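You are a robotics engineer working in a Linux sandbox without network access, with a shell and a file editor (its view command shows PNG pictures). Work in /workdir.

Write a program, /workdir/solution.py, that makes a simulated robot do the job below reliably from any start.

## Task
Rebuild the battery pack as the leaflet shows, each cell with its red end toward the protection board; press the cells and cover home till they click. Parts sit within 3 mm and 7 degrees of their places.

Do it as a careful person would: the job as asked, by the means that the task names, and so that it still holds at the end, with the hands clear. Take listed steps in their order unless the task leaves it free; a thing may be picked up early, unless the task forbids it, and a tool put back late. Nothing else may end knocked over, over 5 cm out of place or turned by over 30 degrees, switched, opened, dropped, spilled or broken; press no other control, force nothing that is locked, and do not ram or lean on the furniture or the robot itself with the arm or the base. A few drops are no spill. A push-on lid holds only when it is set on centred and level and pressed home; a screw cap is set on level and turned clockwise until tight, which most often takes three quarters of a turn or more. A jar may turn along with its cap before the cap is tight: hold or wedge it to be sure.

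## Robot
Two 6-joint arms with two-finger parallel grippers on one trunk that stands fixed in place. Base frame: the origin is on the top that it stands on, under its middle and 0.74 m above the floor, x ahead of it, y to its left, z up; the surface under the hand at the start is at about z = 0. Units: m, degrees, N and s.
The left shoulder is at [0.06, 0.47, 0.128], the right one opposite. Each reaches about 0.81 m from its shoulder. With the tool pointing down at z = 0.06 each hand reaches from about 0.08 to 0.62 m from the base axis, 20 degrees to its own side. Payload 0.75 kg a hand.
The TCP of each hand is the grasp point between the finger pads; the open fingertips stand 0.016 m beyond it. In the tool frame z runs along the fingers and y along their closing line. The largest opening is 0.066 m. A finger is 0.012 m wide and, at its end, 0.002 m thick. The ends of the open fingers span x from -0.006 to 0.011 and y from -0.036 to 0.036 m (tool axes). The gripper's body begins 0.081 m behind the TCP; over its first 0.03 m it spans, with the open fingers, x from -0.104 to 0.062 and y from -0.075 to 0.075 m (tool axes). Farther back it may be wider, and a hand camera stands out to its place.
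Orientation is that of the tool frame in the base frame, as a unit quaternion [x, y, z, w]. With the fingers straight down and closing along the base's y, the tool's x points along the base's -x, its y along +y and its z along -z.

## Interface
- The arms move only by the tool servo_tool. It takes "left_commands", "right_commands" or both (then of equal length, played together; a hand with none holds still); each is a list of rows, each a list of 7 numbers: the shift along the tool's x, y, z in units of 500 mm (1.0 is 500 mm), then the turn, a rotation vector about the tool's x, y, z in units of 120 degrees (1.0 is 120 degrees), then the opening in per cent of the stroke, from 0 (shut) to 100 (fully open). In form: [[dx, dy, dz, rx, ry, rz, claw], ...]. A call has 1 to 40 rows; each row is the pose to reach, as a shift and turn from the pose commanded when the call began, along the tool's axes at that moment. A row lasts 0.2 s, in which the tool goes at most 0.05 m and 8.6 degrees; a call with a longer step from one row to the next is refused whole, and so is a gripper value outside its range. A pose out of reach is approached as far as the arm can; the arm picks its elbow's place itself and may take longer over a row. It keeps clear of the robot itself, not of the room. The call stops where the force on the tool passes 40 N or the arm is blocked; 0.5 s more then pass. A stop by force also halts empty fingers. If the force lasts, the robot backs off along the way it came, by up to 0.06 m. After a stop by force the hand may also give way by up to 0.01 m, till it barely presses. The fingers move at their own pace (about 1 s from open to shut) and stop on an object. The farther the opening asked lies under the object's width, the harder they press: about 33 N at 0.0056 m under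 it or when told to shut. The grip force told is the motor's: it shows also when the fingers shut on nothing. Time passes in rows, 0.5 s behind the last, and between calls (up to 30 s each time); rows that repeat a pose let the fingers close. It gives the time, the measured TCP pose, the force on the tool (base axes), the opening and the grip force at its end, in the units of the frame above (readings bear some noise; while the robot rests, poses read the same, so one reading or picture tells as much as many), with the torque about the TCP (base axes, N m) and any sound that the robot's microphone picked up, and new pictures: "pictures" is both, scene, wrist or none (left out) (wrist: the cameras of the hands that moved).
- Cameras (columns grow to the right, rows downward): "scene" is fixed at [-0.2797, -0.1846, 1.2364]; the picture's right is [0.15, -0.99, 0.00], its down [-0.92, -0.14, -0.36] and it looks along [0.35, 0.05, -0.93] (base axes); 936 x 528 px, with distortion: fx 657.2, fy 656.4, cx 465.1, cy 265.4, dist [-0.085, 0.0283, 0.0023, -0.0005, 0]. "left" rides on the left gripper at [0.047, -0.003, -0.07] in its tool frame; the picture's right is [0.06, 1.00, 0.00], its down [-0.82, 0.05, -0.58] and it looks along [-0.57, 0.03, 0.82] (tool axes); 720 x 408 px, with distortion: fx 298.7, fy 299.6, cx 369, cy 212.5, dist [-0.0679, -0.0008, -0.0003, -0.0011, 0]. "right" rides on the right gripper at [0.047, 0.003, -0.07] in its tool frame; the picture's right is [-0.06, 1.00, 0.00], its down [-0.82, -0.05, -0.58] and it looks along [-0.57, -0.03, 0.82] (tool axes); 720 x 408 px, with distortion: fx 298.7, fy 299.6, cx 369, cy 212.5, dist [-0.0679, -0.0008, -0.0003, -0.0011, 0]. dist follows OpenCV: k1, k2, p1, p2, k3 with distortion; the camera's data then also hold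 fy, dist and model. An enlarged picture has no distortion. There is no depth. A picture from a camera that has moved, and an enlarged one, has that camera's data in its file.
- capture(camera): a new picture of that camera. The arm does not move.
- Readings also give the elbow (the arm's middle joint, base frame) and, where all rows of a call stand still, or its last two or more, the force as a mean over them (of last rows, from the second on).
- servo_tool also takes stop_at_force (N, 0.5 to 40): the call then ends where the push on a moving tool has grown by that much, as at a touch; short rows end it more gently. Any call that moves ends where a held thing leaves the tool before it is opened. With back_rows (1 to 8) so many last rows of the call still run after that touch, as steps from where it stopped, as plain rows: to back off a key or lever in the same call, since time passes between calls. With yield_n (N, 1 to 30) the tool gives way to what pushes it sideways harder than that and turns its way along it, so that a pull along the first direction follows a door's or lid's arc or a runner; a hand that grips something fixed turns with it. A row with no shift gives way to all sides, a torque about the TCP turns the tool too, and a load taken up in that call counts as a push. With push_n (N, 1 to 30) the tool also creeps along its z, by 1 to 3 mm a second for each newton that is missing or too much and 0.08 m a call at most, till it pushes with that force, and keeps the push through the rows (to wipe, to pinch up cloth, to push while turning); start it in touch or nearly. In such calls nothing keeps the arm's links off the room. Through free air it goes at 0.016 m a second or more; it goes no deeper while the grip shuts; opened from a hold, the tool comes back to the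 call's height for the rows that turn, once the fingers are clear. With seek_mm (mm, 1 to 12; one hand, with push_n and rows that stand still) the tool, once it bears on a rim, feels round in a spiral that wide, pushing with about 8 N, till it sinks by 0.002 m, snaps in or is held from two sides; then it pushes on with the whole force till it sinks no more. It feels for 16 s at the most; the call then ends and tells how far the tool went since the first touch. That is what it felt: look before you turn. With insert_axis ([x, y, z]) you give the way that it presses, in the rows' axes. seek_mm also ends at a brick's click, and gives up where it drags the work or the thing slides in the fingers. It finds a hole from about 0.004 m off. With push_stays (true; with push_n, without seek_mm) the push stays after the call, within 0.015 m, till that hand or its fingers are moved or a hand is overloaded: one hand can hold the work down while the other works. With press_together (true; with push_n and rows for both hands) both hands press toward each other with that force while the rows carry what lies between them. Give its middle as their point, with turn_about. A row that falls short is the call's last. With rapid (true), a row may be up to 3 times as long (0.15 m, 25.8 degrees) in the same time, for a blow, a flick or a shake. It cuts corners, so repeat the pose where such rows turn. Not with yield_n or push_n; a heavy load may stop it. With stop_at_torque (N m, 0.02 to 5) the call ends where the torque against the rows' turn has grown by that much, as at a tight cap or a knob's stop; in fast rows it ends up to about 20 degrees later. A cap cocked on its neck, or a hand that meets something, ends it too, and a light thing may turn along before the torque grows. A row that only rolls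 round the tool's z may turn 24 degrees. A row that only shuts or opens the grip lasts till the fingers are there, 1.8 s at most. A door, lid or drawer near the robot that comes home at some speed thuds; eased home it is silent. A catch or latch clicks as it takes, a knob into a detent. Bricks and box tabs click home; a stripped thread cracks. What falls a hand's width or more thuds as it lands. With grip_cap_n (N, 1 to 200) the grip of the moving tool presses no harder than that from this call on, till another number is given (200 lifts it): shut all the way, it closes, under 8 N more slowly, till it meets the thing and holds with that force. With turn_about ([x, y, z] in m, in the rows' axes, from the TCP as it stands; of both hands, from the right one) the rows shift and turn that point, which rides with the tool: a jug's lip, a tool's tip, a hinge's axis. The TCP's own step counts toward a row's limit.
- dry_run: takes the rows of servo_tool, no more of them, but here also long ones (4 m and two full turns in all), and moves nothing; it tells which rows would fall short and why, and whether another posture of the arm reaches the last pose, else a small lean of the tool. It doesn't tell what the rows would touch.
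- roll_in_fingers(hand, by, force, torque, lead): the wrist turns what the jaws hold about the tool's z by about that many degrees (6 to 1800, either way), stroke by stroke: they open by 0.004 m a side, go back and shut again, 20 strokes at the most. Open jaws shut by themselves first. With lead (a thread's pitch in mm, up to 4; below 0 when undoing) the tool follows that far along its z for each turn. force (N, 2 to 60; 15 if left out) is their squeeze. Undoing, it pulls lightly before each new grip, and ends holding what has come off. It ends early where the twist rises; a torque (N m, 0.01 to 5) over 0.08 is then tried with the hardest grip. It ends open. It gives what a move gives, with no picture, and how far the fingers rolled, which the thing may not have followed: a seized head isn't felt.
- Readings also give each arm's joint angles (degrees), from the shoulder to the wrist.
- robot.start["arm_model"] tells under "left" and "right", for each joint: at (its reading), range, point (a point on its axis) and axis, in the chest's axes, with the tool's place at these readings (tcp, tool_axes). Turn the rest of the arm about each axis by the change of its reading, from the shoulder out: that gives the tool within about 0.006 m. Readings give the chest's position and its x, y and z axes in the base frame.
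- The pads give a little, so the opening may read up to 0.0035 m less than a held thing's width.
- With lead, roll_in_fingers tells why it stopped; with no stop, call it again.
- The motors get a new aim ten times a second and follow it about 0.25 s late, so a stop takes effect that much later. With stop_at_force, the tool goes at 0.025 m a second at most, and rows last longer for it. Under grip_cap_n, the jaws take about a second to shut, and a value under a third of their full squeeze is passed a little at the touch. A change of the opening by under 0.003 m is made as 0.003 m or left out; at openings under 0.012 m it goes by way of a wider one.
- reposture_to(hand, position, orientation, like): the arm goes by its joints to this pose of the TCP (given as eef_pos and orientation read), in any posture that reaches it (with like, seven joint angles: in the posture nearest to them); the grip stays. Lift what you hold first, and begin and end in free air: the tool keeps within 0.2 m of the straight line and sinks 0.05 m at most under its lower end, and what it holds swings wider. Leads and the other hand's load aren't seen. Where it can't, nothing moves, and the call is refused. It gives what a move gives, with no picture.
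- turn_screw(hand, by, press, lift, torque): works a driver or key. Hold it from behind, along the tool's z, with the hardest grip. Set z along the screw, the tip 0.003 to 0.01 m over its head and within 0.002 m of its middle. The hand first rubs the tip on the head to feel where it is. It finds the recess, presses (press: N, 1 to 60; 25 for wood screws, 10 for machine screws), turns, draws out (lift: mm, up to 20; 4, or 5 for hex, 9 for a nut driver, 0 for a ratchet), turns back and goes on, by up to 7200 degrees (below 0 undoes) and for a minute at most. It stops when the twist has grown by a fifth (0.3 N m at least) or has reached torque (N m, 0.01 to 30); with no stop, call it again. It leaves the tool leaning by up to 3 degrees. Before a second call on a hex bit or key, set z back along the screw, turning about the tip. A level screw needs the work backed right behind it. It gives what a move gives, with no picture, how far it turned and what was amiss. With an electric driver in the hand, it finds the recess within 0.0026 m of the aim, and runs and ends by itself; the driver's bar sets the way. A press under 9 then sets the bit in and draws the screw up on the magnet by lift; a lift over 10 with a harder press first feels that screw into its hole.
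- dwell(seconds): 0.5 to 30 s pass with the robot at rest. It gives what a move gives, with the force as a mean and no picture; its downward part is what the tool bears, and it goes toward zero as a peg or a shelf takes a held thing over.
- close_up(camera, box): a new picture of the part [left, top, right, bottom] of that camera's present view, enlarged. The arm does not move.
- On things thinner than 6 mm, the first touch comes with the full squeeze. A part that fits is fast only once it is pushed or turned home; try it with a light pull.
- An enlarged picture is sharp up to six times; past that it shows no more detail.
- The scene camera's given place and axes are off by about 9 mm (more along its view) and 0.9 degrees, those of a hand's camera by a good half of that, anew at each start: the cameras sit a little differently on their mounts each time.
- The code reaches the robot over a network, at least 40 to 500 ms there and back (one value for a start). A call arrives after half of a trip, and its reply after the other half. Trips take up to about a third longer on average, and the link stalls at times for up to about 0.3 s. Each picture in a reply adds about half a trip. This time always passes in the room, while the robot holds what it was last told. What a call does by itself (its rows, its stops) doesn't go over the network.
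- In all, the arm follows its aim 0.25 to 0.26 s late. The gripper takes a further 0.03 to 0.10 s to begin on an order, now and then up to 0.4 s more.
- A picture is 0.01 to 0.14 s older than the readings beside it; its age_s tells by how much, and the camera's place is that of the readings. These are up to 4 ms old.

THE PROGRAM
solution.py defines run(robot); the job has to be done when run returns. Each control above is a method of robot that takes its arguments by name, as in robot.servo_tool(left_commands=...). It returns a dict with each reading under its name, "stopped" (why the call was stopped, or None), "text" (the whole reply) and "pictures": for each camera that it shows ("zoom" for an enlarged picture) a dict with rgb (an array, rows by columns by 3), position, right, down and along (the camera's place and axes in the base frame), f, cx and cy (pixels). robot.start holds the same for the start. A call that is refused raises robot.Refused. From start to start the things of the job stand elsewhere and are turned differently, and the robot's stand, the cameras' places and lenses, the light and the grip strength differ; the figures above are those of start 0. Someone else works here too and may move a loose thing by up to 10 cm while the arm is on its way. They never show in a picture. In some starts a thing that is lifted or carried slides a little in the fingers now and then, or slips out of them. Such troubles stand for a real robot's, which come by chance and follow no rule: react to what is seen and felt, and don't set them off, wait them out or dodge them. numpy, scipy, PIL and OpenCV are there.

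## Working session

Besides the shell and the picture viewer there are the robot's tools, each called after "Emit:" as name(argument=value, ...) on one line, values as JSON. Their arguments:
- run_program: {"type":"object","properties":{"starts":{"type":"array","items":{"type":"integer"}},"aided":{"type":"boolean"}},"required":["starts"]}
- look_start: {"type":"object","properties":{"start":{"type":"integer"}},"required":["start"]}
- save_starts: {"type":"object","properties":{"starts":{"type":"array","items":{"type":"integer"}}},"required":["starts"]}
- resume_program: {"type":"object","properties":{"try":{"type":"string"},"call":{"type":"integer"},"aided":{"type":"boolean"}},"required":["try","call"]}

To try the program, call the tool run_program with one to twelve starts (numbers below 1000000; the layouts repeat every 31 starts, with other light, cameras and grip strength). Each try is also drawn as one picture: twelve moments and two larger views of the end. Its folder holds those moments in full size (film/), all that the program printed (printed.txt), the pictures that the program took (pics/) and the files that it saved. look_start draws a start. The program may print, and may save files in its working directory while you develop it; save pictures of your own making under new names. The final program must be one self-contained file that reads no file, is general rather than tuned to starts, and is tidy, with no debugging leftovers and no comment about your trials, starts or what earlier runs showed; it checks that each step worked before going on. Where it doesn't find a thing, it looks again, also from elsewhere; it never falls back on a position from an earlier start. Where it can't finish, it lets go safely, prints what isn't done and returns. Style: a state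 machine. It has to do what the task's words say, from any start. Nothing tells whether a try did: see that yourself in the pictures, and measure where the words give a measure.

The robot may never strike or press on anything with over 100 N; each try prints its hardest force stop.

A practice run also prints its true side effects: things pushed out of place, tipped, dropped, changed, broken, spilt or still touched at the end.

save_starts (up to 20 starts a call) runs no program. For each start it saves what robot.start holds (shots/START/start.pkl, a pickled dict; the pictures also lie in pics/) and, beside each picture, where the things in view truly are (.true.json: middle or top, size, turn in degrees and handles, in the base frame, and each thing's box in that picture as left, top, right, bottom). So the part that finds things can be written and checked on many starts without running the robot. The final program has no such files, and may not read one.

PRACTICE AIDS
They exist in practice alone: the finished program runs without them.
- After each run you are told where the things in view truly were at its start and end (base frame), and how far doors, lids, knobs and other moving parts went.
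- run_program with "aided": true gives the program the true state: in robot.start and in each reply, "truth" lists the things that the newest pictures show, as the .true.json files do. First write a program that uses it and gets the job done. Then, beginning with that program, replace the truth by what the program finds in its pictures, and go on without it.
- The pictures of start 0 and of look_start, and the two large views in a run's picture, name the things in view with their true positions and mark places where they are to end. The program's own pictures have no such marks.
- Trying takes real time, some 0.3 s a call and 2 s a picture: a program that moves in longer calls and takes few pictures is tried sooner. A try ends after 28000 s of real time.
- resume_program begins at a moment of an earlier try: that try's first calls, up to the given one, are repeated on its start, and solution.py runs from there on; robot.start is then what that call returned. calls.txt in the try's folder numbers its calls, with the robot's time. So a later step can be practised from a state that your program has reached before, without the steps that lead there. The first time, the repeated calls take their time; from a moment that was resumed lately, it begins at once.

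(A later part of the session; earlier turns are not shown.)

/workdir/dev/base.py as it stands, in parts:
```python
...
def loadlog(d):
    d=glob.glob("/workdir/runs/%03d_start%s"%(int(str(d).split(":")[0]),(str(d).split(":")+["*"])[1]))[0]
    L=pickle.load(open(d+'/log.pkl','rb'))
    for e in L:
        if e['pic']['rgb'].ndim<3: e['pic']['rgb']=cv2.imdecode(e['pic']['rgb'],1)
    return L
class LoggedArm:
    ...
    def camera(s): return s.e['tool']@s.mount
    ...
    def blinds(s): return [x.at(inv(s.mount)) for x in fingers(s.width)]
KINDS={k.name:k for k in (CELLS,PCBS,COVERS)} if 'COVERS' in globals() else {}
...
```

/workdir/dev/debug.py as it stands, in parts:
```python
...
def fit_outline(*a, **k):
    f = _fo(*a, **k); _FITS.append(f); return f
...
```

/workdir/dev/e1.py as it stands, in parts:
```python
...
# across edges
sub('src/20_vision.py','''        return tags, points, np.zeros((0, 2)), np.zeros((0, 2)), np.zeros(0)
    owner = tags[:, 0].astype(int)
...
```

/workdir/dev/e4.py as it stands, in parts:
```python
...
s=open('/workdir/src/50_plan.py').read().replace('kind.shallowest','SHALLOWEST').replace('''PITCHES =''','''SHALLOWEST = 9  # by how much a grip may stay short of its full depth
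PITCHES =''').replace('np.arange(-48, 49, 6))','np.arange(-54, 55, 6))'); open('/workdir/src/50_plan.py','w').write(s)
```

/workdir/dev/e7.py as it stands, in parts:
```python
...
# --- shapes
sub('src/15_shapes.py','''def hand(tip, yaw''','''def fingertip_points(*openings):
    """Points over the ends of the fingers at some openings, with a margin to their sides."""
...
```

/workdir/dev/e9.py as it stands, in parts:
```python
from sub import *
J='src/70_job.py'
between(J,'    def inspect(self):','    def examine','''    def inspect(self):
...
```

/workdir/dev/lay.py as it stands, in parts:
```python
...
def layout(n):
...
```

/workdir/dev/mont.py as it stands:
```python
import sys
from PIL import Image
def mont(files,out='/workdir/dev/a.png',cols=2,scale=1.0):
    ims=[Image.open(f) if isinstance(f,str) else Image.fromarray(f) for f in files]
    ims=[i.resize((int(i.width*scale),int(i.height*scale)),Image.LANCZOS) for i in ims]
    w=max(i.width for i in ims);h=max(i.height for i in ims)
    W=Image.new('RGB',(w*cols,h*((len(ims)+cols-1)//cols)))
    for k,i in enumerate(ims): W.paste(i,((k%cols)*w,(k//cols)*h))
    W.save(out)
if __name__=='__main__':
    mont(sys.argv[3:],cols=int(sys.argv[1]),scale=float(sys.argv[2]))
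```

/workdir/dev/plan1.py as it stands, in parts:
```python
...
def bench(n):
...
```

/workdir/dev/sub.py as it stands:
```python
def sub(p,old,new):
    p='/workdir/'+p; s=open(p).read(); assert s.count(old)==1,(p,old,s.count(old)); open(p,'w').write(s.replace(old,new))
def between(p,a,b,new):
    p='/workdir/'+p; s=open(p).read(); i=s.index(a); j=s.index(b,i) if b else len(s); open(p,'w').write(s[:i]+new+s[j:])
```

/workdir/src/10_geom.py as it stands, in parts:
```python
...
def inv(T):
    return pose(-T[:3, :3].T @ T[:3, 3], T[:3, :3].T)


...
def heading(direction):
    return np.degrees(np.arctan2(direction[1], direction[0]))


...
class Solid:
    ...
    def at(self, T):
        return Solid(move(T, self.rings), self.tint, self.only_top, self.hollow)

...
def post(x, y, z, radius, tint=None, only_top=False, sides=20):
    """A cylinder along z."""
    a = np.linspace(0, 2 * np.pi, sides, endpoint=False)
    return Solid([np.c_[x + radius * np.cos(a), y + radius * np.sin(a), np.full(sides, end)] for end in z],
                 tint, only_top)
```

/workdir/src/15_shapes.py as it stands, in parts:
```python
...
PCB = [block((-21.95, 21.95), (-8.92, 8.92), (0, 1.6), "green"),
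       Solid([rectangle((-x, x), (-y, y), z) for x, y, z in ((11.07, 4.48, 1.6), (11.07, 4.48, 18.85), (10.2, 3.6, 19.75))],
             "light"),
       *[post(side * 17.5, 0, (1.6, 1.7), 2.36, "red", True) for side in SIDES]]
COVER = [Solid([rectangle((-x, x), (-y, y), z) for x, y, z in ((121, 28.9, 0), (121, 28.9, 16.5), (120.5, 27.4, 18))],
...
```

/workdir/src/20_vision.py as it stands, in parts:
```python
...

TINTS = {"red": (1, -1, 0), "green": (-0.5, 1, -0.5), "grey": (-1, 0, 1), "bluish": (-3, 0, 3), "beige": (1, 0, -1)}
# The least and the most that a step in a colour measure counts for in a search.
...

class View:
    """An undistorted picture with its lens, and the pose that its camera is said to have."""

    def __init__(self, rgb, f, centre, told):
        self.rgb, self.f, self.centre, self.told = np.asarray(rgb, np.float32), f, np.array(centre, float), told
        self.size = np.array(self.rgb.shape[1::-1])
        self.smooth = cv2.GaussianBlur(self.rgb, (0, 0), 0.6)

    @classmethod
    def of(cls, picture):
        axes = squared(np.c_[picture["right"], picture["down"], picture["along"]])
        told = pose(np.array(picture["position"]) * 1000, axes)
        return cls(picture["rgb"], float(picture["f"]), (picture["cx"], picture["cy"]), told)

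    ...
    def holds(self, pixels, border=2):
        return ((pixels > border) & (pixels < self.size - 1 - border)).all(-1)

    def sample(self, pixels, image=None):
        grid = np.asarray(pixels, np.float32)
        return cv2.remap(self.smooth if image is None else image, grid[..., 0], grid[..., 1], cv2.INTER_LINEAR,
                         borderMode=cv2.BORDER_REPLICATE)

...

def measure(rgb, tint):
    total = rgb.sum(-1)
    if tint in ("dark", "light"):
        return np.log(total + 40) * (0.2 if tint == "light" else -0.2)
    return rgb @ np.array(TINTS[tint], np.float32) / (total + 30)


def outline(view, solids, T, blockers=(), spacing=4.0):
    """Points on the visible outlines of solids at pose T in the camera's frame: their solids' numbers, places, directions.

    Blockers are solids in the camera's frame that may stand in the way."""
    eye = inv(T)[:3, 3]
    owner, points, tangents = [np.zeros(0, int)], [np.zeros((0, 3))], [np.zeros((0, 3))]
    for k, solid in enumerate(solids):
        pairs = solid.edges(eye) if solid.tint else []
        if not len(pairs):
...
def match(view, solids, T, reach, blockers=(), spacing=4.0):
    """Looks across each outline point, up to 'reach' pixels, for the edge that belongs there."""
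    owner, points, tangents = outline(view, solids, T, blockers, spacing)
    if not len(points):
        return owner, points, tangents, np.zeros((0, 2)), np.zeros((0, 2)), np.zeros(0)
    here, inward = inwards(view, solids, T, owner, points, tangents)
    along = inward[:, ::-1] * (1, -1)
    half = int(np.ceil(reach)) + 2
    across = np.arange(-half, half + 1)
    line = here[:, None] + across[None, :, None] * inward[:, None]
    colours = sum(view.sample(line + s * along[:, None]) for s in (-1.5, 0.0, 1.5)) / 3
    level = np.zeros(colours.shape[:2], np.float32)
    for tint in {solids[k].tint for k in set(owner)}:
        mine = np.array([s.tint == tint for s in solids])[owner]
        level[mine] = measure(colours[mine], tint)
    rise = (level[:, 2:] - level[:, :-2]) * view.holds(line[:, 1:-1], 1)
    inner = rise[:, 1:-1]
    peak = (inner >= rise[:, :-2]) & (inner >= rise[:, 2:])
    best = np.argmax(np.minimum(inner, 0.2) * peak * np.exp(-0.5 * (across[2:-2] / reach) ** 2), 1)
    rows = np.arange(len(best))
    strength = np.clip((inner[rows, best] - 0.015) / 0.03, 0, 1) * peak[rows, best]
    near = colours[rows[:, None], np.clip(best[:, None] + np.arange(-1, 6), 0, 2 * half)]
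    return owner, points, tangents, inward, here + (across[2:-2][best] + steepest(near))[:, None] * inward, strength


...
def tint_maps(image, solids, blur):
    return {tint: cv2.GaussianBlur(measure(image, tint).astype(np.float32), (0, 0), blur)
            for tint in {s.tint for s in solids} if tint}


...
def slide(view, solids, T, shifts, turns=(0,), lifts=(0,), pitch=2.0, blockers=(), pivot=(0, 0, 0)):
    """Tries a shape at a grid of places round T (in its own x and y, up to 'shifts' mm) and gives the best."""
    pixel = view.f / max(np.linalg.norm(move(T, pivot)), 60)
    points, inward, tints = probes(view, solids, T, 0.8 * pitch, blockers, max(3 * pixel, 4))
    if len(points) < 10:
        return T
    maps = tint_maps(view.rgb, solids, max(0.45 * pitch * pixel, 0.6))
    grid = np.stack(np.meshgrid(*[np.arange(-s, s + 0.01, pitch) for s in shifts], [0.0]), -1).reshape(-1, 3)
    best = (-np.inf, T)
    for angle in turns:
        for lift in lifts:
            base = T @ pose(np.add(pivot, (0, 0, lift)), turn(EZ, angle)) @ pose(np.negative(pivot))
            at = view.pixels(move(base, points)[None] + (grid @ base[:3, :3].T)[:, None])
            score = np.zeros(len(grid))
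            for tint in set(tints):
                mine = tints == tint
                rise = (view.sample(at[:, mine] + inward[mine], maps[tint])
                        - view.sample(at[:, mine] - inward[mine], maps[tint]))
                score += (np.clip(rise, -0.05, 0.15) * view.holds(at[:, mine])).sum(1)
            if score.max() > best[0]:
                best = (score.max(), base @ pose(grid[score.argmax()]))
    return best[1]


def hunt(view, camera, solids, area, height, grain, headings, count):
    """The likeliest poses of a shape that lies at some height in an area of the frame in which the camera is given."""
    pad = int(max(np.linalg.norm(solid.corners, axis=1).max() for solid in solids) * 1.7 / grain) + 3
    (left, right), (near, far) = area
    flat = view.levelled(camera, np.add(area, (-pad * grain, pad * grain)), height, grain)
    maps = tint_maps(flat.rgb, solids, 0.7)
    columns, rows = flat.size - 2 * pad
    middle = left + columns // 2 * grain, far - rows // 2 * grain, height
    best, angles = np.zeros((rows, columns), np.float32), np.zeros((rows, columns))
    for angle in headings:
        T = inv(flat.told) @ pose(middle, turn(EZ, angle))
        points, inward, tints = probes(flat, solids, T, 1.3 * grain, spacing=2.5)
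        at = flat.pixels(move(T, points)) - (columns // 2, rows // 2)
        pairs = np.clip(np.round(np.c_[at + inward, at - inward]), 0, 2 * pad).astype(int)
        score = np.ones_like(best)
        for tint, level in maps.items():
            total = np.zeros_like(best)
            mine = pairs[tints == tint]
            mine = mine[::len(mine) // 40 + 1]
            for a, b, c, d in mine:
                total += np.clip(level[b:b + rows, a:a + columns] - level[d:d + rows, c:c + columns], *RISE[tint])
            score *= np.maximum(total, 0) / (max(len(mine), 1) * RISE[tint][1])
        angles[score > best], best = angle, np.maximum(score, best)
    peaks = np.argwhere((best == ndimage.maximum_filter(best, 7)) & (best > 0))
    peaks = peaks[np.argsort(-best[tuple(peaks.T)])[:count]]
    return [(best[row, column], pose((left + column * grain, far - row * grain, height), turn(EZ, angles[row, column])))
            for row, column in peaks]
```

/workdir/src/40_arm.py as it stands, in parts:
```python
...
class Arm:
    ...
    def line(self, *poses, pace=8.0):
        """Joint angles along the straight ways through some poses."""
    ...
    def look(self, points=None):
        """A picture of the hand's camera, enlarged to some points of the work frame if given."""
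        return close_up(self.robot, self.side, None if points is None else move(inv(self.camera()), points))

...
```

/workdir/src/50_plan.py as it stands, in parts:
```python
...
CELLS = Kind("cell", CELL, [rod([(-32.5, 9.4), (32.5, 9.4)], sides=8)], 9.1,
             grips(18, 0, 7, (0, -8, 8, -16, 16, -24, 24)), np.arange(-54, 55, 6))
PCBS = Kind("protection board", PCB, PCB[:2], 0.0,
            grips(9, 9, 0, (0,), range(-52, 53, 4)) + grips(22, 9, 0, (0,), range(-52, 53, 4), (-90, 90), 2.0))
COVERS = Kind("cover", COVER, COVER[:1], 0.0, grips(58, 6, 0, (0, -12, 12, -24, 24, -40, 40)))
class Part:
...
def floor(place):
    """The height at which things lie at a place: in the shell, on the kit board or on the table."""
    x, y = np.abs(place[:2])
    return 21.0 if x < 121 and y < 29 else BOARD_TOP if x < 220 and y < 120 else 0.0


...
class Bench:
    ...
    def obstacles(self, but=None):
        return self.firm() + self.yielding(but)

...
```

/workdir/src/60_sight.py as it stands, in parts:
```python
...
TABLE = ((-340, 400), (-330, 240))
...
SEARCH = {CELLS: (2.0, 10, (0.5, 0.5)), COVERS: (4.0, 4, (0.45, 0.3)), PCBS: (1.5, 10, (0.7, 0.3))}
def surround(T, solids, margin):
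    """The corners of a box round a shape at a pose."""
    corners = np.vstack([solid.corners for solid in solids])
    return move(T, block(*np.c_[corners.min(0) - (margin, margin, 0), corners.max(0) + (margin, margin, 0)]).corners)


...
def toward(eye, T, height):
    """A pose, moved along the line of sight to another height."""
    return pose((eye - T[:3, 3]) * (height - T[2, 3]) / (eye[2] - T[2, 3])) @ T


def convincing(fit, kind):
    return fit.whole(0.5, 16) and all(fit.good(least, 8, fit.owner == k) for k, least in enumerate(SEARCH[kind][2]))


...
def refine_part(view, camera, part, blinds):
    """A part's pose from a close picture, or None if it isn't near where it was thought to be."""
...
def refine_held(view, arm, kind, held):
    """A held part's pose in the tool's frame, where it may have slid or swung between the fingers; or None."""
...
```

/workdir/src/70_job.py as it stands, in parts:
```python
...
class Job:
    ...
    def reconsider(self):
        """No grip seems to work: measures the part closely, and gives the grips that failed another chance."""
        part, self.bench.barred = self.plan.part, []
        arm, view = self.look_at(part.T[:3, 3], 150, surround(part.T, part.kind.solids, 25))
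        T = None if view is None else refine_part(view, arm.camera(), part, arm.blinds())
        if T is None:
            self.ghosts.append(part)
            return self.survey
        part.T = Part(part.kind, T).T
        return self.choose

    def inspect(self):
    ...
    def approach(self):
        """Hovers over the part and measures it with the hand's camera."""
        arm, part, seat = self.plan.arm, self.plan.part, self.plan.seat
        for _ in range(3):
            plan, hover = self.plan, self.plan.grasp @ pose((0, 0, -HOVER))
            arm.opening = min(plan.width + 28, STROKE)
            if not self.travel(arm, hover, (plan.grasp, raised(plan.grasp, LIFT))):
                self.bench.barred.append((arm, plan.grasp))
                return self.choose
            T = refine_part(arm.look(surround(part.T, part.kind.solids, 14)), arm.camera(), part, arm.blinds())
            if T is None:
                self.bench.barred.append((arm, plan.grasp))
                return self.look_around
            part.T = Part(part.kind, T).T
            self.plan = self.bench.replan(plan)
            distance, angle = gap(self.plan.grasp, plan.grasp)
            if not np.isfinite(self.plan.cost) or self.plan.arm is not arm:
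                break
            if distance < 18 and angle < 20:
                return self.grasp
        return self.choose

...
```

```bash
cd /workdir/dev && cat t26.py && cat > e10.py <<'EOF'
from sub import *
V='src/20_vision.py'
between(V,'TINTS = {','class View','''# Colour measures: weights of the shares of red, green and blue, and of the brightness. Of a tint's measures, at least
# one is higher inside an outline than outside; the first is what shows from afar.
TINTS = {"red": [(1, -1, 0, 0)], "green": [(-0.5, 1, -0.5, 0)], "grey": [(-1, 0, 1, 0)], "bluish": [(-3, 0, 3, 0)],
         "beige": [(1, 0, -1, 0)], "dark": [(0, 0, 0, -0.2)], "light": [(0, 0, 0, 0.2)],
         "cream": [(0, 0, 0, 0.2), (0, 0, 0, -0.1), (0.5, -1, 0.5, 0)]}
# The least and the most that a step in a measure counts for in a search, where that is not the usual.
RISE, USUAL_RISE = {"red": (-0.1, 0.2), "grey": (-0.03, 0.06), "bluish": (-0.02, 0.07)}, (-0.04, 0.08)


''')
between(V,'def measure(','def outline','''def measure(rgb, tint):
    total = rgb.sum(-1, keepdims=True)
    return np.concatenate([rgb / (total + 30), np.log(total + 40)], -1) @ np.array(TINTS[tint], np.float32).T


''')
sub(V,'''    level = np.zeros(colours.shape[:2], np.float32)
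''','''    rise = view.holds(line[:, 1:-1], 1).astype(np.float32)
''')
sub(V,'''        level[mine] = measure(colours[mine], tint)
    rise = (level[:, 2:] - level[:, :-2]) * view.holds(line[:, 1:-1], 1)
''','''        level = measure(colours[mine], tint)
        rise[mine] *= (level[:, 2:] - level[:, :-2]).max(-1)
''')
sub(V,'''    return {tint: cv2.GaussianBlur(measure(image, tint).astype(np.float32), (0, 0), blur)
            for tint in {s.tint for s in solids} if tint}''','''    return {tint: cv2.split(cv2.GaussianBlur(measure(image, tint), (0, 0), blur))
            for tint in {s.tint for s in solids} if tint}''')
sub(V,'''                rise = (view.sample(at[:, mine] + inward[mine], maps[tint])
                        - view.sample(at[:, mine] - inward[mine], maps[tint]))
''','''                rise = np.max([view.sample(at[:, mine] + inward[mine], level) - view.sample(at[:, mine] - inward[mine], level)
                               for level in maps[tint]], 0)
''')
sub(V,'''        for tint, level in maps.items():
            total = np.zeros_like(best)
''','''        for tint, (level, *_) in maps.items():
            total, (least, most) = np.zeros_like(best), RISE.get(tint, USUAL_RISE)
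''')
sub(V,'*RISE[tint])','least, most)')
sub(V,'* RISE[tint][1])','* most)')
sub('src/15_shapes.py','''             "light"),
       *[post(''','''             "cream"),
       *[post(''')
J='src/70_job.py'
sub(J,'''        T = None if view is None else refine_part(view, arm.camera(), part, arm.blinds())
        if T is None:
            self.ghosts.append(part)
            return self.survey
        part.T = Part(part.kind, T).T
        return self.choose
''','''        if view is not None and not self.measure(view, arm, part):
            self.ghosts.append(part)
            return self.survey
        return self.choose

    def measure(self, view, arm, part):
        """Corrects a loose part's pose from a hand's picture; tells whether the picture shows it."""
        others = [solid.at(inv(arm.camera())) for solid in self.bench.obstacles(part)]
        T = refine_part(view, arm.camera(), part, arm.blinds() + others)
        if T is not None:
            part.T = Part(part.kind, T).T
        return T is not None
''')
sub(J,'''            T = refine_part(arm.look(surround(part.T, part.kind.solids, 14)), arm.camera(), part, arm.blinds())
            if T is None:
                self.bench.barred.append((arm, plan.grasp))
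                return self.look_around
            part.T = Part(part.kind, T).T
''','''            if not self.measure(arm.look(surround(part.T, part.kind.solids, 14)), arm, part):
                self.bench.barred.append((arm, plan.grasp))
                return self.look_around
''')
sub(J,'arm, part, seat = self.plan.arm, self.plan.part, self.plan.seat\n        for _','arm, part = self.plan.arm, self.plan.part\n        for _')
EOF
python e10.py && ./build.sh; cat > t36.py <<'EOF'
# re-fit PCB pictures (approach/carry/check) with 'light' and 'cream'
from base import *
import base
G=refine_part.__globals__
_fo=G['fit_outline']; F=[]
def fo(*a,**k):
    f=_fo(*a,**k); F.append(f); return f
G['fit_outline']=fo
f=lambda T:'None' if T is None else '(%.1f %.1f %.1f|%.1f p%.1f r%.1f)'%(*T[:3,3],heading(T[:3,0]),np.degrees(np.arcsin(T[2,0])),np.degrees(np.arcsin(T[2,1])))
for r in sys.argv[1:]:
    L=loadlog(r)
    for i,e in enumerate(L):
        if e['name'] not in ('approach','carry') or e['part'][0][0]!='p': continue
        v=View.of(e['pic']); a=LoggedArm(e); out=[]
        others=[s.at(inv(a.camera())@T) for n,T in e['loose'] if n[0]!='p' for s in KINDS[n].bulk]
        for tint in ('light','cream'):
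            PCB[1].tint=tint; F.clear()
            T=refine_part(v,a.camera(),Part(PCBS,e['part'][1]),a.blinds()+others) if e['name']=='approach' else refine_held(v,a,PCBS,inv(e['hold']))
            out.append(f(T)+' '+' '.join('%.2f'%x.support for x in F))
        print(r,i,e['name'][:2],'%-58s %s'%tuple(out))
EOF
python t36.py 17:60 17:37 16:1 16:3 16:4 16:7 16:10 16:17 16:22 16:25 16:27 16:30
```

```text
from base import *
import base
G=refine_part.__globals__
fo=G['fit_outline']; F=[]
def w(*a,**k):
    f=fo(*a,**k); F.append(f); return f
G['fit_outline']=w
_f=lambda T:None if T is None else '(%.1f %.1f %.1f|y%.1f p%.1f r%.1f)' % (*T[:3, 3], heading(T[:3, 0]), np.degrees(np.arcsin(T[2, 0])), np.degrees(np.arcsin(T[2, 1])))
ff=lambda:['%.2f/%d(e%.2f/%d)' % (f.support, len(f.found), f.found[f.ends].mean() if f.ends.any() else 0, f.ends.sum()) for f in F]
if __name__=='__main__':
  for r in sys.argv[1:]:
    L=loadlog(r)
    for i,e in enumerate(L):
        F.clear()
        if e['name'] not in('approach','carry'): continue
        arm=LoggedArm(e); v=View.of(e['pic']); kind=KINDS[e['part'][0]]
        if e['name']=='approach': T=refine_part(v,arm.camera(),Part(kind,e['part'][1]),arm.blinds())
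        else: T=refine_held(v,arm,kind,inv(e['hold']))
        print(r,i,e['name'],kind.name[:4],_f(T),*ff())
17:60 22 ap None 0.58 0.11 0.27                                        (182.3 -134.0 2.4|-80.3 p-8.4 r1.8) 0.59 0.73 0.51
17:60 24 ap None 0.24 0.23 0.30                                        None 0.22 0.23 0.25
17:37 13 ap (227.7 -8.0 4.0|34.5 p-8.5 r5.5) 0.95                      (227.7 -8.0 4.0|34.5 p-8.5 r5.5) 0.95
17:37 14 ca (4.4 -0.0 24.0|179.6 p2.6 r0.1) 0.96                       (4.4 -0.0 24.0|179.6 p2.6 r0.1) 0.96
16:1 22 ap (238.9 -82.2 2.5|32.6 p-5.6 r4.1) 0.93                     (238.9 -82.2 2.5|32.6 p-5.6 r4.1) 0.93
16:1 23 ca (4.1 0.1 23.4|179.7 p-2.0 r-0.8) 0.93                      (4.1 0.1 23.4|179.7 p-2.0 r-0.8) 0.94
16:1 24 ca (4.0 0.1 23.3|180.0 p-2.8 r-0.5) 0.90                      (4.0 0.1 23.3|180.0 p-2.8 r-0.5) 0.89
16:1 25 ca (4.2 0.0 23.0|-180.0 p-2.4 r-0.3) 0.89                     (4.2 0.0 23.0|-180.0 p-2.4 r-0.2) 0.90
16:3 20 ap (236.8 -134.0 0.0|-75.5 p0.2 r-0.1) 0.99                   (236.8 -134.0 0.0|-75.5 p0.2 r-0.1) 0.99
16:3 21 ca (3.5 0.0 26.6|-0.2 p4.7 r0.1) 0.94                         (3.5 0.0 26.6|-0.2 p4.7 r0.1) 0.94
16:4 13 ap (201.8 -135.1 3.6|84.7 p7.4 r1.1) 0.95                     (201.8 -135.1 3.6|84.7 p7.4 r1.1) 0.95
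16:4 14 ca (4.4 -0.0 22.8|-179.5 p-0.4 r-0.1) 0.90                    (4.4 -0.0 22.7|-179.3 p0.3 r-0.2) 0.89
16:7 13 ap (276.1 2.2 0.1|-88.6 p0.4 r3.9) 0.94                       (276.1 2.2 0.1|-88.6 p0.4 r3.9) 0.94
16:7 14 ca (3.0 -0.0 23.4|-179.5 p2.3 r0.0) 0.86                      (2.2 -0.1 24.4|-179.2 p-2.3 r0.3) 0.88
16:10 13 ap (213.9 -94.3 5.6|71.7 p-0.2 r0.1) 0.98                     (213.9 -94.3 5.6|71.7 p-0.2 r0.1) 0.98
16:10 14 ca (3.0 0.1 24.5|179.8 p-3.2 r-0.4) 0.91                      (3.0 0.1 24.5|179.8 p-3.2 r-0.4) 0.91
16:17 25 ap (184.6 11.8 10.6|90.2 p-0.8 r0.2) 0.98                     (184.6 11.8 10.6|90.2 p-0.8 r0.2) 0.98
16:17 26 ca (3.0 -0.0 22.7|-179.7 p-2.8 r-0.1) 0.91                    (3.0 -0.0 22.7|-179.7 p-2.8 r-0.1) 0.91
16:22 13 ap (218.2 -80.9 5.7|57.5 p-0.3 r0.4) 0.97                     (218.2 -80.9 5.7|57.5 p-0.3 r0.4) 0.96
16:22 14 ca (4.2 0.2 24.9|179.4 p-0.7 r-1.1) 0.99                      (4.2 0.2 24.9|179.4 p-0.7 r-1.1) 0.99
16:25 13 ap (219.1 -70.8 5.0|109.5 p-0.2 r0.4) 0.99                    (219.1 -70.8 5.0|109.5 p-0.2 r0.4) 0.99
16:25 14 ca (3.3 0.0 23.8|179.7 p-1.7 r-0.3) 0.96                      (3.3 0.0 23.8|179.7 p-1.7 r-0.4) 0.96
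16:25 15 ca (3.2 -0.0 23.6|179.5 p-2.9 r0.1) 0.96                      (3.2 -0.0 23.6|179.5 p-2.9 r0.1) 0.96
16:27 14 ap (262.0 -66.7 0.7|80.3 p-0.1 r0.4) 0.99                     (262.0 -66.7 0.7|80.3 p-0.1 r0.4) 0.99
16:27 15 ca (3.4 -0.1 24.0|179.4 p-1.1 r0.1) 0.95                      (3.4 -0.1 24.0|179.4 p-1.1 r0.1) 0.95
16:30 20 ap (229.8 -80.0 3.6|4.6 p-8.1 r0.3) 0.99                      (229.8 -80.0 3.6|4.6 p-8.1 r0.3) 1.00
16:30 21 ca (3.6 0.1 24.4|0.3 p-6.9 r0.3) 0.94                         (3.6 0.1 24.4|0.3 p-6.9 r0.3) 0.94
```

```bash
cd /workdir/dev && cat > t37.py <<'EOF'
from base import *
from lay import layout
import os
def test(args):
    r,variants=args
    L=loadlog(r); e=[x for x in L if x['name']=='survey'][1]; view=View.of(e['pic']); camera=e['scene']
    l=layout(int(r.split(':')[1])%31); tr={CELLS:l['cells'],PCBS:[l['board']] if 'board' in l else [],COVERS:[l['cover']]}
    out=[]
    for kind in (CELLS,PCBS,COVERS):
        grain,angle,_=SEARCH[kind]; height,eye=kind.rest+3,camera[:3,3]
        for s,T in hunt(view,camera,kind.solids[:2],TABLE,height,grain,np.arange(0,360,angle),12):
            T=toward(eye,T,kind.rest+floor(T[:3,3])); real=any(np.hypot(*(T-t)[:2,3])<10 for t in tr[kind]); row=[]
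            for v in variants:
                T0=inv(camera)@T
                if v[0]: T0=slide(view,kind.solids[:2],T0,(8,2),(-4,0,4),(0,),v[0])
                fit=fit_outline(view,kind.solids,T0,[6,6,1,0.5,v[2],6],v[1],(),spacing=2)
                row.append((convincing(fit,kind),fit.support))
            out.append((r,kind.name[:2],s,real,T[:2,3],row))
    return out
if __name__=='__main__':
    from multiprocessing import Pool
    V=[(0,[4,3,2,1.5],1),(0,[6,4,3,2,1.5],1),(1.0,[4,3,2,1.5],1),(1.0,[4,3,2,1.5],3),(2.0,[4,3,2,1.5],1)]
    runs=['%d:%s'%(int(d[:3]),d[9:]) for d in sorted(os.listdir('../runs')) if int(d[:3])>=int(sys.argv[1]) and os.path.exists('../runs/'+d+'/log.pkl')]
    with Pool(2) as P: R=sum(P.map(test,[(r,V) for r in runs]),[])
    for k,v in enumerate(V): print(v,'found',sum(x[3] and x[5][k][0] for x in R),'of',sum(x[3] for x in R),'false',sum((not x[3]) and x[5][k][0] for x in R))
    for x in R:
        if any(y[0]!=x[3] for y in x[5]): print(x[0],x[1],'%.2f'%x[2],x[3],x[4],*['%d/%.2f'%y for y in x[5]])
    for n in ('ce','pr','co'): print(n,'true scores',np.sort([x[2] for x in R if x[3] and x[1]==n])[:6],'false',np.sort([x[2] for x in R if not x[3] and x[1]==n])[-6:])
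EOF
export OMP_NUM_THREADS=1 OPENBLAS_NUM_THREADS=1; time python t37.py 15
```

```text
(0, [4, 3, 2, 1.5], 1) found 120 of 127 false 18
(0, [6, 4, 3, 2, 1.5], 1) found 125 of 127 false 20
(1.0, [4, 3, 2, 1.5], 1) found 125 of 127 false 21
(1.0, [4, 3, 2, 1.5], 3) found 125 of 127 false 22
(2.0, [4, 3, 2, 1.5], 1) found 123 of 127 false 21
15:0 co 0.72 False [-7.75 90.99] 1/0.80 1/0.80 1/0.80 1/0.80 1/0.80
15:13 co 0.71 False [-8.22 91.11] 1/0.81 1/0.81 1/0.81 1/0.81 1/0.81
16:1 pr 0.14 True [240.26 -84.57] 0/0.70 0/0.70 0/0.68 0/0.70 0/0.68
16:1 co 0.83 False [-8.29 90.99] 1/0.84 1/0.84 1/0.84 1/0.84 1/0.84
16:10 co 0.70 False [-8.29 91.24] 1/0.80 1/0.80 1/0.80 1/0.80 1/0.80
16:17 ce 0.88 True [-203.82   82.9 ] 0/0.54 1/0.73 1/0.73 1/0.73 0/0.54
16:17 co 0.53 False [-8.26 90.9 ] 1/0.81 1/0.81 1/0.81 1/0.81 1/0.81
16:22 co 0.63 False [163.42 107.21] 1/0.79 1/0.79 1/0.79 1/0.80 1/0.79
16:25 co 0.74 False [-7.52 91.25] 1/0.80 1/0.80 1/0.80 1/0.80 1/0.80
16:25 co 0.28 False [12.01 -5.03] 0/0.44 0/0.50 1/0.51 1/0.55 1/0.51
16:27 ce 0.82 True [  -9.23 -159.41] 0/0.50 1/0.55 1/0.61 1/0.61 1/0.55
16:27 co 0.70 False [-8.51 91.14] 1/0.80 1/0.80 1/0.80 1/0.80 1/0.80
16:27 co 0.23 False [83.32 87.14] 1/0.59 1/0.60 1/0.59 1/0.59 1/0.59
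16:29 pr 0.22 True [ 183.94 -133.05] 1/0.58 1/0.58 1/0.61 1/0.61 0/0.46
16:29 co 0.68 False [-7.95 91.3 ] 1/0.80 1/0.80 1/0.80 1/0.81 1/0.80
16:29 co 0.32 False [ 4.23 -4.82] 1/0.51 1/0.51 1/0.51 1/0.51 1/0.51
16:3 co 0.59 False [-14.9   90.36] 0/0.71 1/0.80 0/0.79 0/0.79 0/0.79
16:30 ce 0.86 True [-138.93 -135.59] 0/0.69 1/0.80 1/0.80 1/0.79 1/0.79
16:30 pr 0.39 True [234.74 -77.42] 0/0.54 1/0.71 1/0.72 1/0.72 1/0.72
16:30 co 0.73 False [-7.65 91.26] 1/0.80 1/0.80 1/0.80 1/0.80 1/0.80
16:4 co 0.70 False [-8.41 91.05] 1/0.81 1/0.81 1/0.81 1/0.81 1/0.81
16:4 co 0.17 False [ 7.57 31.15] 0/0.47 0/0.47 1/0.51 1/0.51 1/0.51
16:6 co 0.67 False [-7.21 90.74] 1/0.80 1/0.80 1/0.80 1/0.80 1/0.80
16:7 co 0.64 False [-31.41 107.14] 1/0.81 1/0.81 1/0.81 1/0.81 1/0.81
17:37 pr 0.21 False [ 59.16 -96.32] 1/0.73 1/0.73 1/0.73 1/0.73 1/0.71
17:37 pr 0.21 False [ 54.67 -87.33] 1/0.65 1/0.65 1/0.71 1/0.71 1/0.71
17:37 co 0.69 False [-7.71 91.32] 1/0.80 1/0.80 1/0.80 1/0.80 1/0.80
17:37 co 0.37 False [10.36 -4.51] 0/0.52 0/0.52 0/0.56 1/0.57 0/0.56
17:60 ce 0.68 True [   5.88 -186.94] 0/0.56 0/0.56 0/0.56 0/0.56 0/0.56
17:60 ce 0.65 True [-186.14    0.87] 0/0.55 1/0.78 1/0.78 1/0.77 1/0.78
17:60 co 0.71 False [-6.56 90.68] 0/0.74 1/0.79 1/0.79 1/0.78 1/0.79
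ce true scores [0.4  0.52 0.56 0.6  0.62 0.64] false [0.28 0.28 0.28 0.31 0.32 0.51]
pr true scores [0.14 0.2  0.22 0.27 0.29 0.33] false [0.33 0.34 0.34 0.35 0.35 0.36]
co true scores [0.8  0.93 0.93 0.94 0.97 0.98] false [0.71 0.71 0.72 0.73 0.74 0.83]
real	0m47.922s
user	1m25.003s
sys	0m8.366s
```

```bash
cd /workdir; ls; wc -l src/*; ls runs | tail -5; cat dev/build.sh
```

```text
dev
pics
runs
shots
solution.py
src
start0
    7 src/00_head.py
  150 src/10_geom.py
   84 src/15_shapes.py
  247 src/20_vision.py
   74 src/30_kin.py
  209 src/40_arm.py
  300 src/50_plan.py
  114 src/60_sight.py
  467 src/70_job.py
 1652 total
016_start4
016_start6
016_start7
017_start37
017_start60
#!/bin/bash
# build.sh [final | EXTRA python line]
cd /workdir
if [ "$1" = final ]; then cat src/*.py > solution.py; else (cat src/*.py dev/debug.py; echo "$1") > solution.py; fi
python -c "import ast;ast.parse(open('/workdir/solution.py').read())" && python -m pyflakes solution.py 2>/dev/null | head
```

```bash
cd /workdir; cat src/00_head* src/10_geom* src/15_shapes*
```

```text
from itertools import chain, product

import cv2
import numpy as np
from scipy import ndimage
from scipy.optimize import least_squares, linear_sum_assignment
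from scipy.spatial.transform import Rotation
# ---------------------------------------------------------------- poses (millimetres, 4 x 4)

EX, EY, EZ = np.eye(3)
DEGREES = np.array([1] * 3 + [np.pi / 180] * 3)  # turns a shift and a turn in degrees into a step


def unit(v):
    return np.asarray(v, float) / (np.linalg.norm(v) + 1e-12)


def rot(vector):
    """Rotation matrix of a rotation vector in radians."""
    return cv2.Rodrigues(np.asarray(vector, float).reshape(3, 1))[0]


def turn(axis, degrees):
    return rot(unit(axis) * np.radians(degrees))


def rotvec(matrix):
    return Rotation.from_matrix(matrix).as_rotvec()


def pose(place=(0, 0, 0), axes=None):
    T = np.eye(4)
    T[:3, 3] = place
    if axes is not None:
        T[:3, :3] = axes
    return T


def inv(T):
    return pose(-T[:3, :3].T @ T[:3, 3], T[:3, :3].T)


def move(T, points):
    return np.asarray(points, float) @ T[:3, :3].T + T[:3, 3]


def step(six):
    """Pose of a shift (mm) and a rotation vector (radians)."""
    return pose(six[:3], rot(six[3:]))


def unstep(T):
    return np.r_[T[:3, 3], rotvec(T[:3, :3])]


def gap(A, B):
    """Distance in mm and angle in degrees between two poses."""
    d = unstep(inv(A) @ B)
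    return np.linalg.norm(d[:3]), np.degrees(np.linalg.norm(d[3:]))


def blend(A, B, share):
    axes = A[:3, :3] @ rot(share * rotvec(A[:3, :3].T @ B[:3, :3]))
    return pose(A[:3, 3] + share * (B[:3, 3] - A[:3, 3]), axes)


def raised(T, height):
    return pose((0, 0, height)) @ T


def heading(direction):
    return np.degrees(np.arctan2(direction[1], direction[0]))


def flattened(T):
    """What a pose has of a shift and a turn on the table."""
    return pose((*T[:2, 3], 0), turn(EZ, heading(T[:3, 0])))


def squared(matrix):
    u, _, v = np.linalg.svd(matrix)
    return u @ v


class Solid:
    """A convex body made of rings of corners. 'tint' names the colour measure that is higher inside its outline."""

    def __init__(self, rings, tint=None, only_top=False, hollow=False):
        self.rings = rings = np.array(rings, float)
        self.tint, self.only_top, self.hollow = tint, only_top, hollow
        self.corners = rings.reshape(-1, 3)
        self.middle = self.corners.mean(0)
        along = np.roll(rings[:-1], -1, 1) - rings[:-1]
        cap = np.cross(along[0, 0], along[0, 1])
        normals = np.vstack([cap, *np.cross(along, rings[1:] - rings[:-1]), cap])
        normals /= np.linalg.norm(normals, axis=1, keepdims=True)
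        anchors = np.vstack([rings[0, 0], *rings[:-1], rings[-1, 0]])
        normals *= np.sign(((anchors - self.middle) * normals).sum(1))[:, None]
        self.normals, self.offsets = normals, (normals * anchors).sum(1)

    def at(self, T):
        return Solid(move(T, self.rings), self.tint, self.only_top, self.hollow)

    def all_edges(self):
        """Pairs of corner numbers: those round each ring, then those from ring to ring."""
        number = np.arange(len(self.corners)).reshape(self.rings.shape[:2])
        return np.vstack([np.c_[number.ravel(), np.roll(number, -1, 1).ravel()],
                          np.c_[number[:-1].ravel(), number[1:].ravel()]])

    def edges(self, eye):
        """The edges that make the outline seen from a point."""
        front = self.normals @ eye > self.offsets
        sides = front[1:-1].reshape(len(self.rings) - 1, -1)
        bands = np.vstack([np.full_like(sides[0], front[0]), sides, np.full_like(sides[0], front[-1])])
        round_about, lengthwise = bands[1:] != bands[:-1], sides != np.roll(sides, 1, 1)
        if self.only_top:
            round_about[:-1], round_about[-1], lengthwise[:] = False, front[-1], False
        return self.all_edges()[np.r_[round_about.ravel(), lengthwise.ravel()]]

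    def hides(self, eye, points, margin=0.0):
        """Whether the lines of sight from the eye to the points pass through the body."""
        room = self.offsets + margin - self.normals @ eye
        rate = (points - eye) @ self.normals.T
        rate[np.abs(rate) < 1e-9] = 1e-9
        cut = room / rate
        enter = np.where(rate < 0, cut, 0.0).max(1)
        leave = np.where(rate > 0, cut, 1.0).min(1)
        return (enter < leave) & (enter < 0.995)

    def depth(self, points):
        """How far outside (above zero) or inside (below zero) the points lie."""
        return (points @ self.normals.T - self.offsets).max(-1)


def rectangle(x, y, z):
    return [(x[0], y[0], z), (x[1], y[0], z), (x[1], y[1], z), (x[0], y[1], z)]


def block(x, y, z, tint=None, only_top=False, hollow=False):
    return Solid([rectangle(x, y, height) for height in z], tint, only_top, hollow)


def span(middle, size):
    return middle - size / 2, middle + size / 2


def rod(profile, tint=None, sides=36):
    """A turned body along x, from pairs of x and radius."""
    a = np.linspace(0, 2 * np.pi, sides, endpoint=False)
    return Solid([np.c_[np.full(sides, x), r * np.cos(a), r * np.sin(a)] for x, r in profile], tint)


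def post(x, y, z, radius, tint=None, only_top=False, sides=20):
    """A cylinder along z."""
    a = np.linspace(0, 2 * np.pi, sides, endpoint=False)
    return Solid([np.c_[x + radius * np.cos(a), y + radius * np.sin(a), np.full(sides, end)] for end in z],
                 tint, only_top)


# ---------------------------------------------------------------- the shapes of things
# The work frame is the shell's: x toward the protection board's pegs, y toward the leaflet, z up from the table.

SIDES = (-1, 1)
SLOT_X = (56.0, -13.0, -82.0)
ROW_Y = 15.0
CRADLES = ((-150, -82), (-50, -82), (50, -82), (150, -82), (-180, 0), (-180, 75))

CELL = [rod([(-32.5, 8.25), (-31.5, 9.25), (20.5, 9.25)], "green"), rod([(20.5, 9.25), (31.5, 9.25), (32.5, 8.25)], "red")]
PCB = [block((-21.95, 21.95), (-8.92, 8.92), (0, 1.6), "green"),
       Solid([rectangle((-x, x), (-y, y), z) for x, y, z in ((11.07, 4.48, 1.6), (11.07, 4.48, 18.85), (10.2, 3.6, 19.75))],
             "cream"),
       *[post(side * 17.5, 0, (1.6, 1.7), 2.36, "red", True) for side in SIDES]]
COVER = [Solid([rectangle((-x, x), (-y, y), z) for x, y, z in ((121, 28.9, 0), (121, 28.9, 16.5), (120.5, 27.4, 18))],
               "dark"),
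         block((-70.8, 40.6), (-19.3, 19.3), (18, 18.1), "light", True)]

BOARD_TOP = 5.0
KIT_BOARD = block((-220, 220), (-120, 120), (-20, BOARD_TOP), "beige", True)
JIG = [block((-136, 136), (-41.8, 41.8), (5, 14.1), "grey", True),
       block((-121.2, 121.2), (-28.7, 28.7), (14.1, 19.1), "dark", hollow=True),
       *[block(sorted((a * 121, a * 132.2)), span(b * 14.1, 15.8), (14.1, 17.7), "red") for a in SIDES for b in SIDES]]
MARKS = [block(span(x + 13.1, 9.5), span(side * ROW_Y, 9.5), (16.8, 16.9), "red", True)
         for x in SLOT_X for side in SIDES]
CONTACTS = [block(span(x + 34.6, 3.3), span(side * ROW_Y, 13.4), (16.9, 31), "red") for x in SLOT_X for side in SIDES]
SHELL = JIG + MARKS + CONTACTS
UPRIGHTS = [*CONTACTS, block((-118.2, -115), (-22, 22), (17, 32)),
            *[block(span(x + side * 23, 7), y, (17, 28.5)) for x in SLOT_X for side in SIDES
              for y in ((-28, -24.3), (-5.7, 5.7), (24.3, 28))]]
GROUND = [block((-900, 900), (-900, 900), (-50, 0)), KIT_BOARD, JIG[0], block((-133, 133), (-29, 29), (5, 19.1)),
          block(span(185, 12), span(10, 26), (0, 11)),
          *[block(span(x + a * 24, 6), span(y + b * 8.7, 4), (0, 9.5)) for x, y in CRADLES for a in SIDES for b in SIDES]]

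LEAFLET = [Solid([rectangle((-211, 211), (y, 193), z) for y, z in ((0, 0), (150, 265))])]
LEAFLET_FACE = [Solid([rectangle((-211, 211), (y, y + 2), z) for y, z in ((2, 2), (151, 263.5))], "light")]
TRAY = [block((-133.5, 133.5), (-93.5, 93.5), (0, 40), "bluish"), block((-125, 105), (-80, 85), (40, 55))]

# In the robot's base frame: the camera mast with its foot, and the feet of both arms.
ROBOT = [post(0, 0, (0, 45), 52), post(0, 0, (45, 900), 35),
         *[post(60, side * 470, (0, top), radius) for side in SIDES for top, radius in ((70, 105), (220, 65))]]

# In the tool's frame.
TIP = np.array([3.0, 0.0, 16.0])  # midway between the fingertips
STROKE = 66.0
DOWN = np.diag([-1.0, 1.0, -1.0])


def finger_ring(side, opening, up):
    """The four corners of a finger at some height over its tip."""
    back, front, inner, outer = [np.interp(up, (0, 30, 78), sizes) for sizes in (
        (-5, -15.7, -36), (5, 10.87, 25), (-0.05, 2.97, 1), (1.5, 15.34, 48))]
    inner, outer = side * (opening / 2 + inner), side * (opening / 2 + outer)
    return TIP + [(back, inner, -up), (front, inner, -up), (front, outer, -up), (back, outer, -up)]


def fingers(opening):
    """The ends of both fingers, then their roots, which only hide things."""
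    ends = [Solid([finger_ring(side, opening, up) for up in (0, 30)], "dark") for side in SIDES]
    roots = [Solid([finger_ring(side, opening, 32) + (0, 0, 6), finger_ring(side, opening, 78)]) for side in SIDES]
    return ends + roots


def hand_points(opening):
    """Points on the skin of the fingers, the camera, the gripper and the wrist, from the fingertips up."""
    rings = np.array([finger_ring(side, opening, up) for up in (0, 4, 8, 13, 19, 26, 35, 48, 62) for side in SIDES])
    middles = (rings + np.roll(rings, 1, 1))[6:] / 2
    rail = product((-36, 0, 32), (-75, -50, 50, 75), (-81, -111))
    bracket = product((-104, -70), (-24, 0, 24), (-81, -135))
    camera = product((30, 64), (-24, 24), (-55, -111))
    return np.vstack([*rings, *middles, *rail, *bracket, *camera, post(0, 0, (-230, -160), 50, sides=8).corners])


def fingertip_points(*openings):
    """Points over the ends of the fingers at some openings, with a margin to their sides."""
    across = [side * opening / 2 for side in SIDES for opening in openings]
    return TIP + list(product(np.linspace(-7, 7, 4), across, [0]))


def hand(tip, yaw, pitch=0.0, lean=0.0):
    """The tool's pose with the fingertips at a place: pitched about their closing line, leaning across it."""
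    axes = turn(EZ, yaw) @ turn(EX, lean) @ turn(EY, pitch) @ DOWN
    return pose(np.array(tip, float) - axes @ TIP, axes)
```

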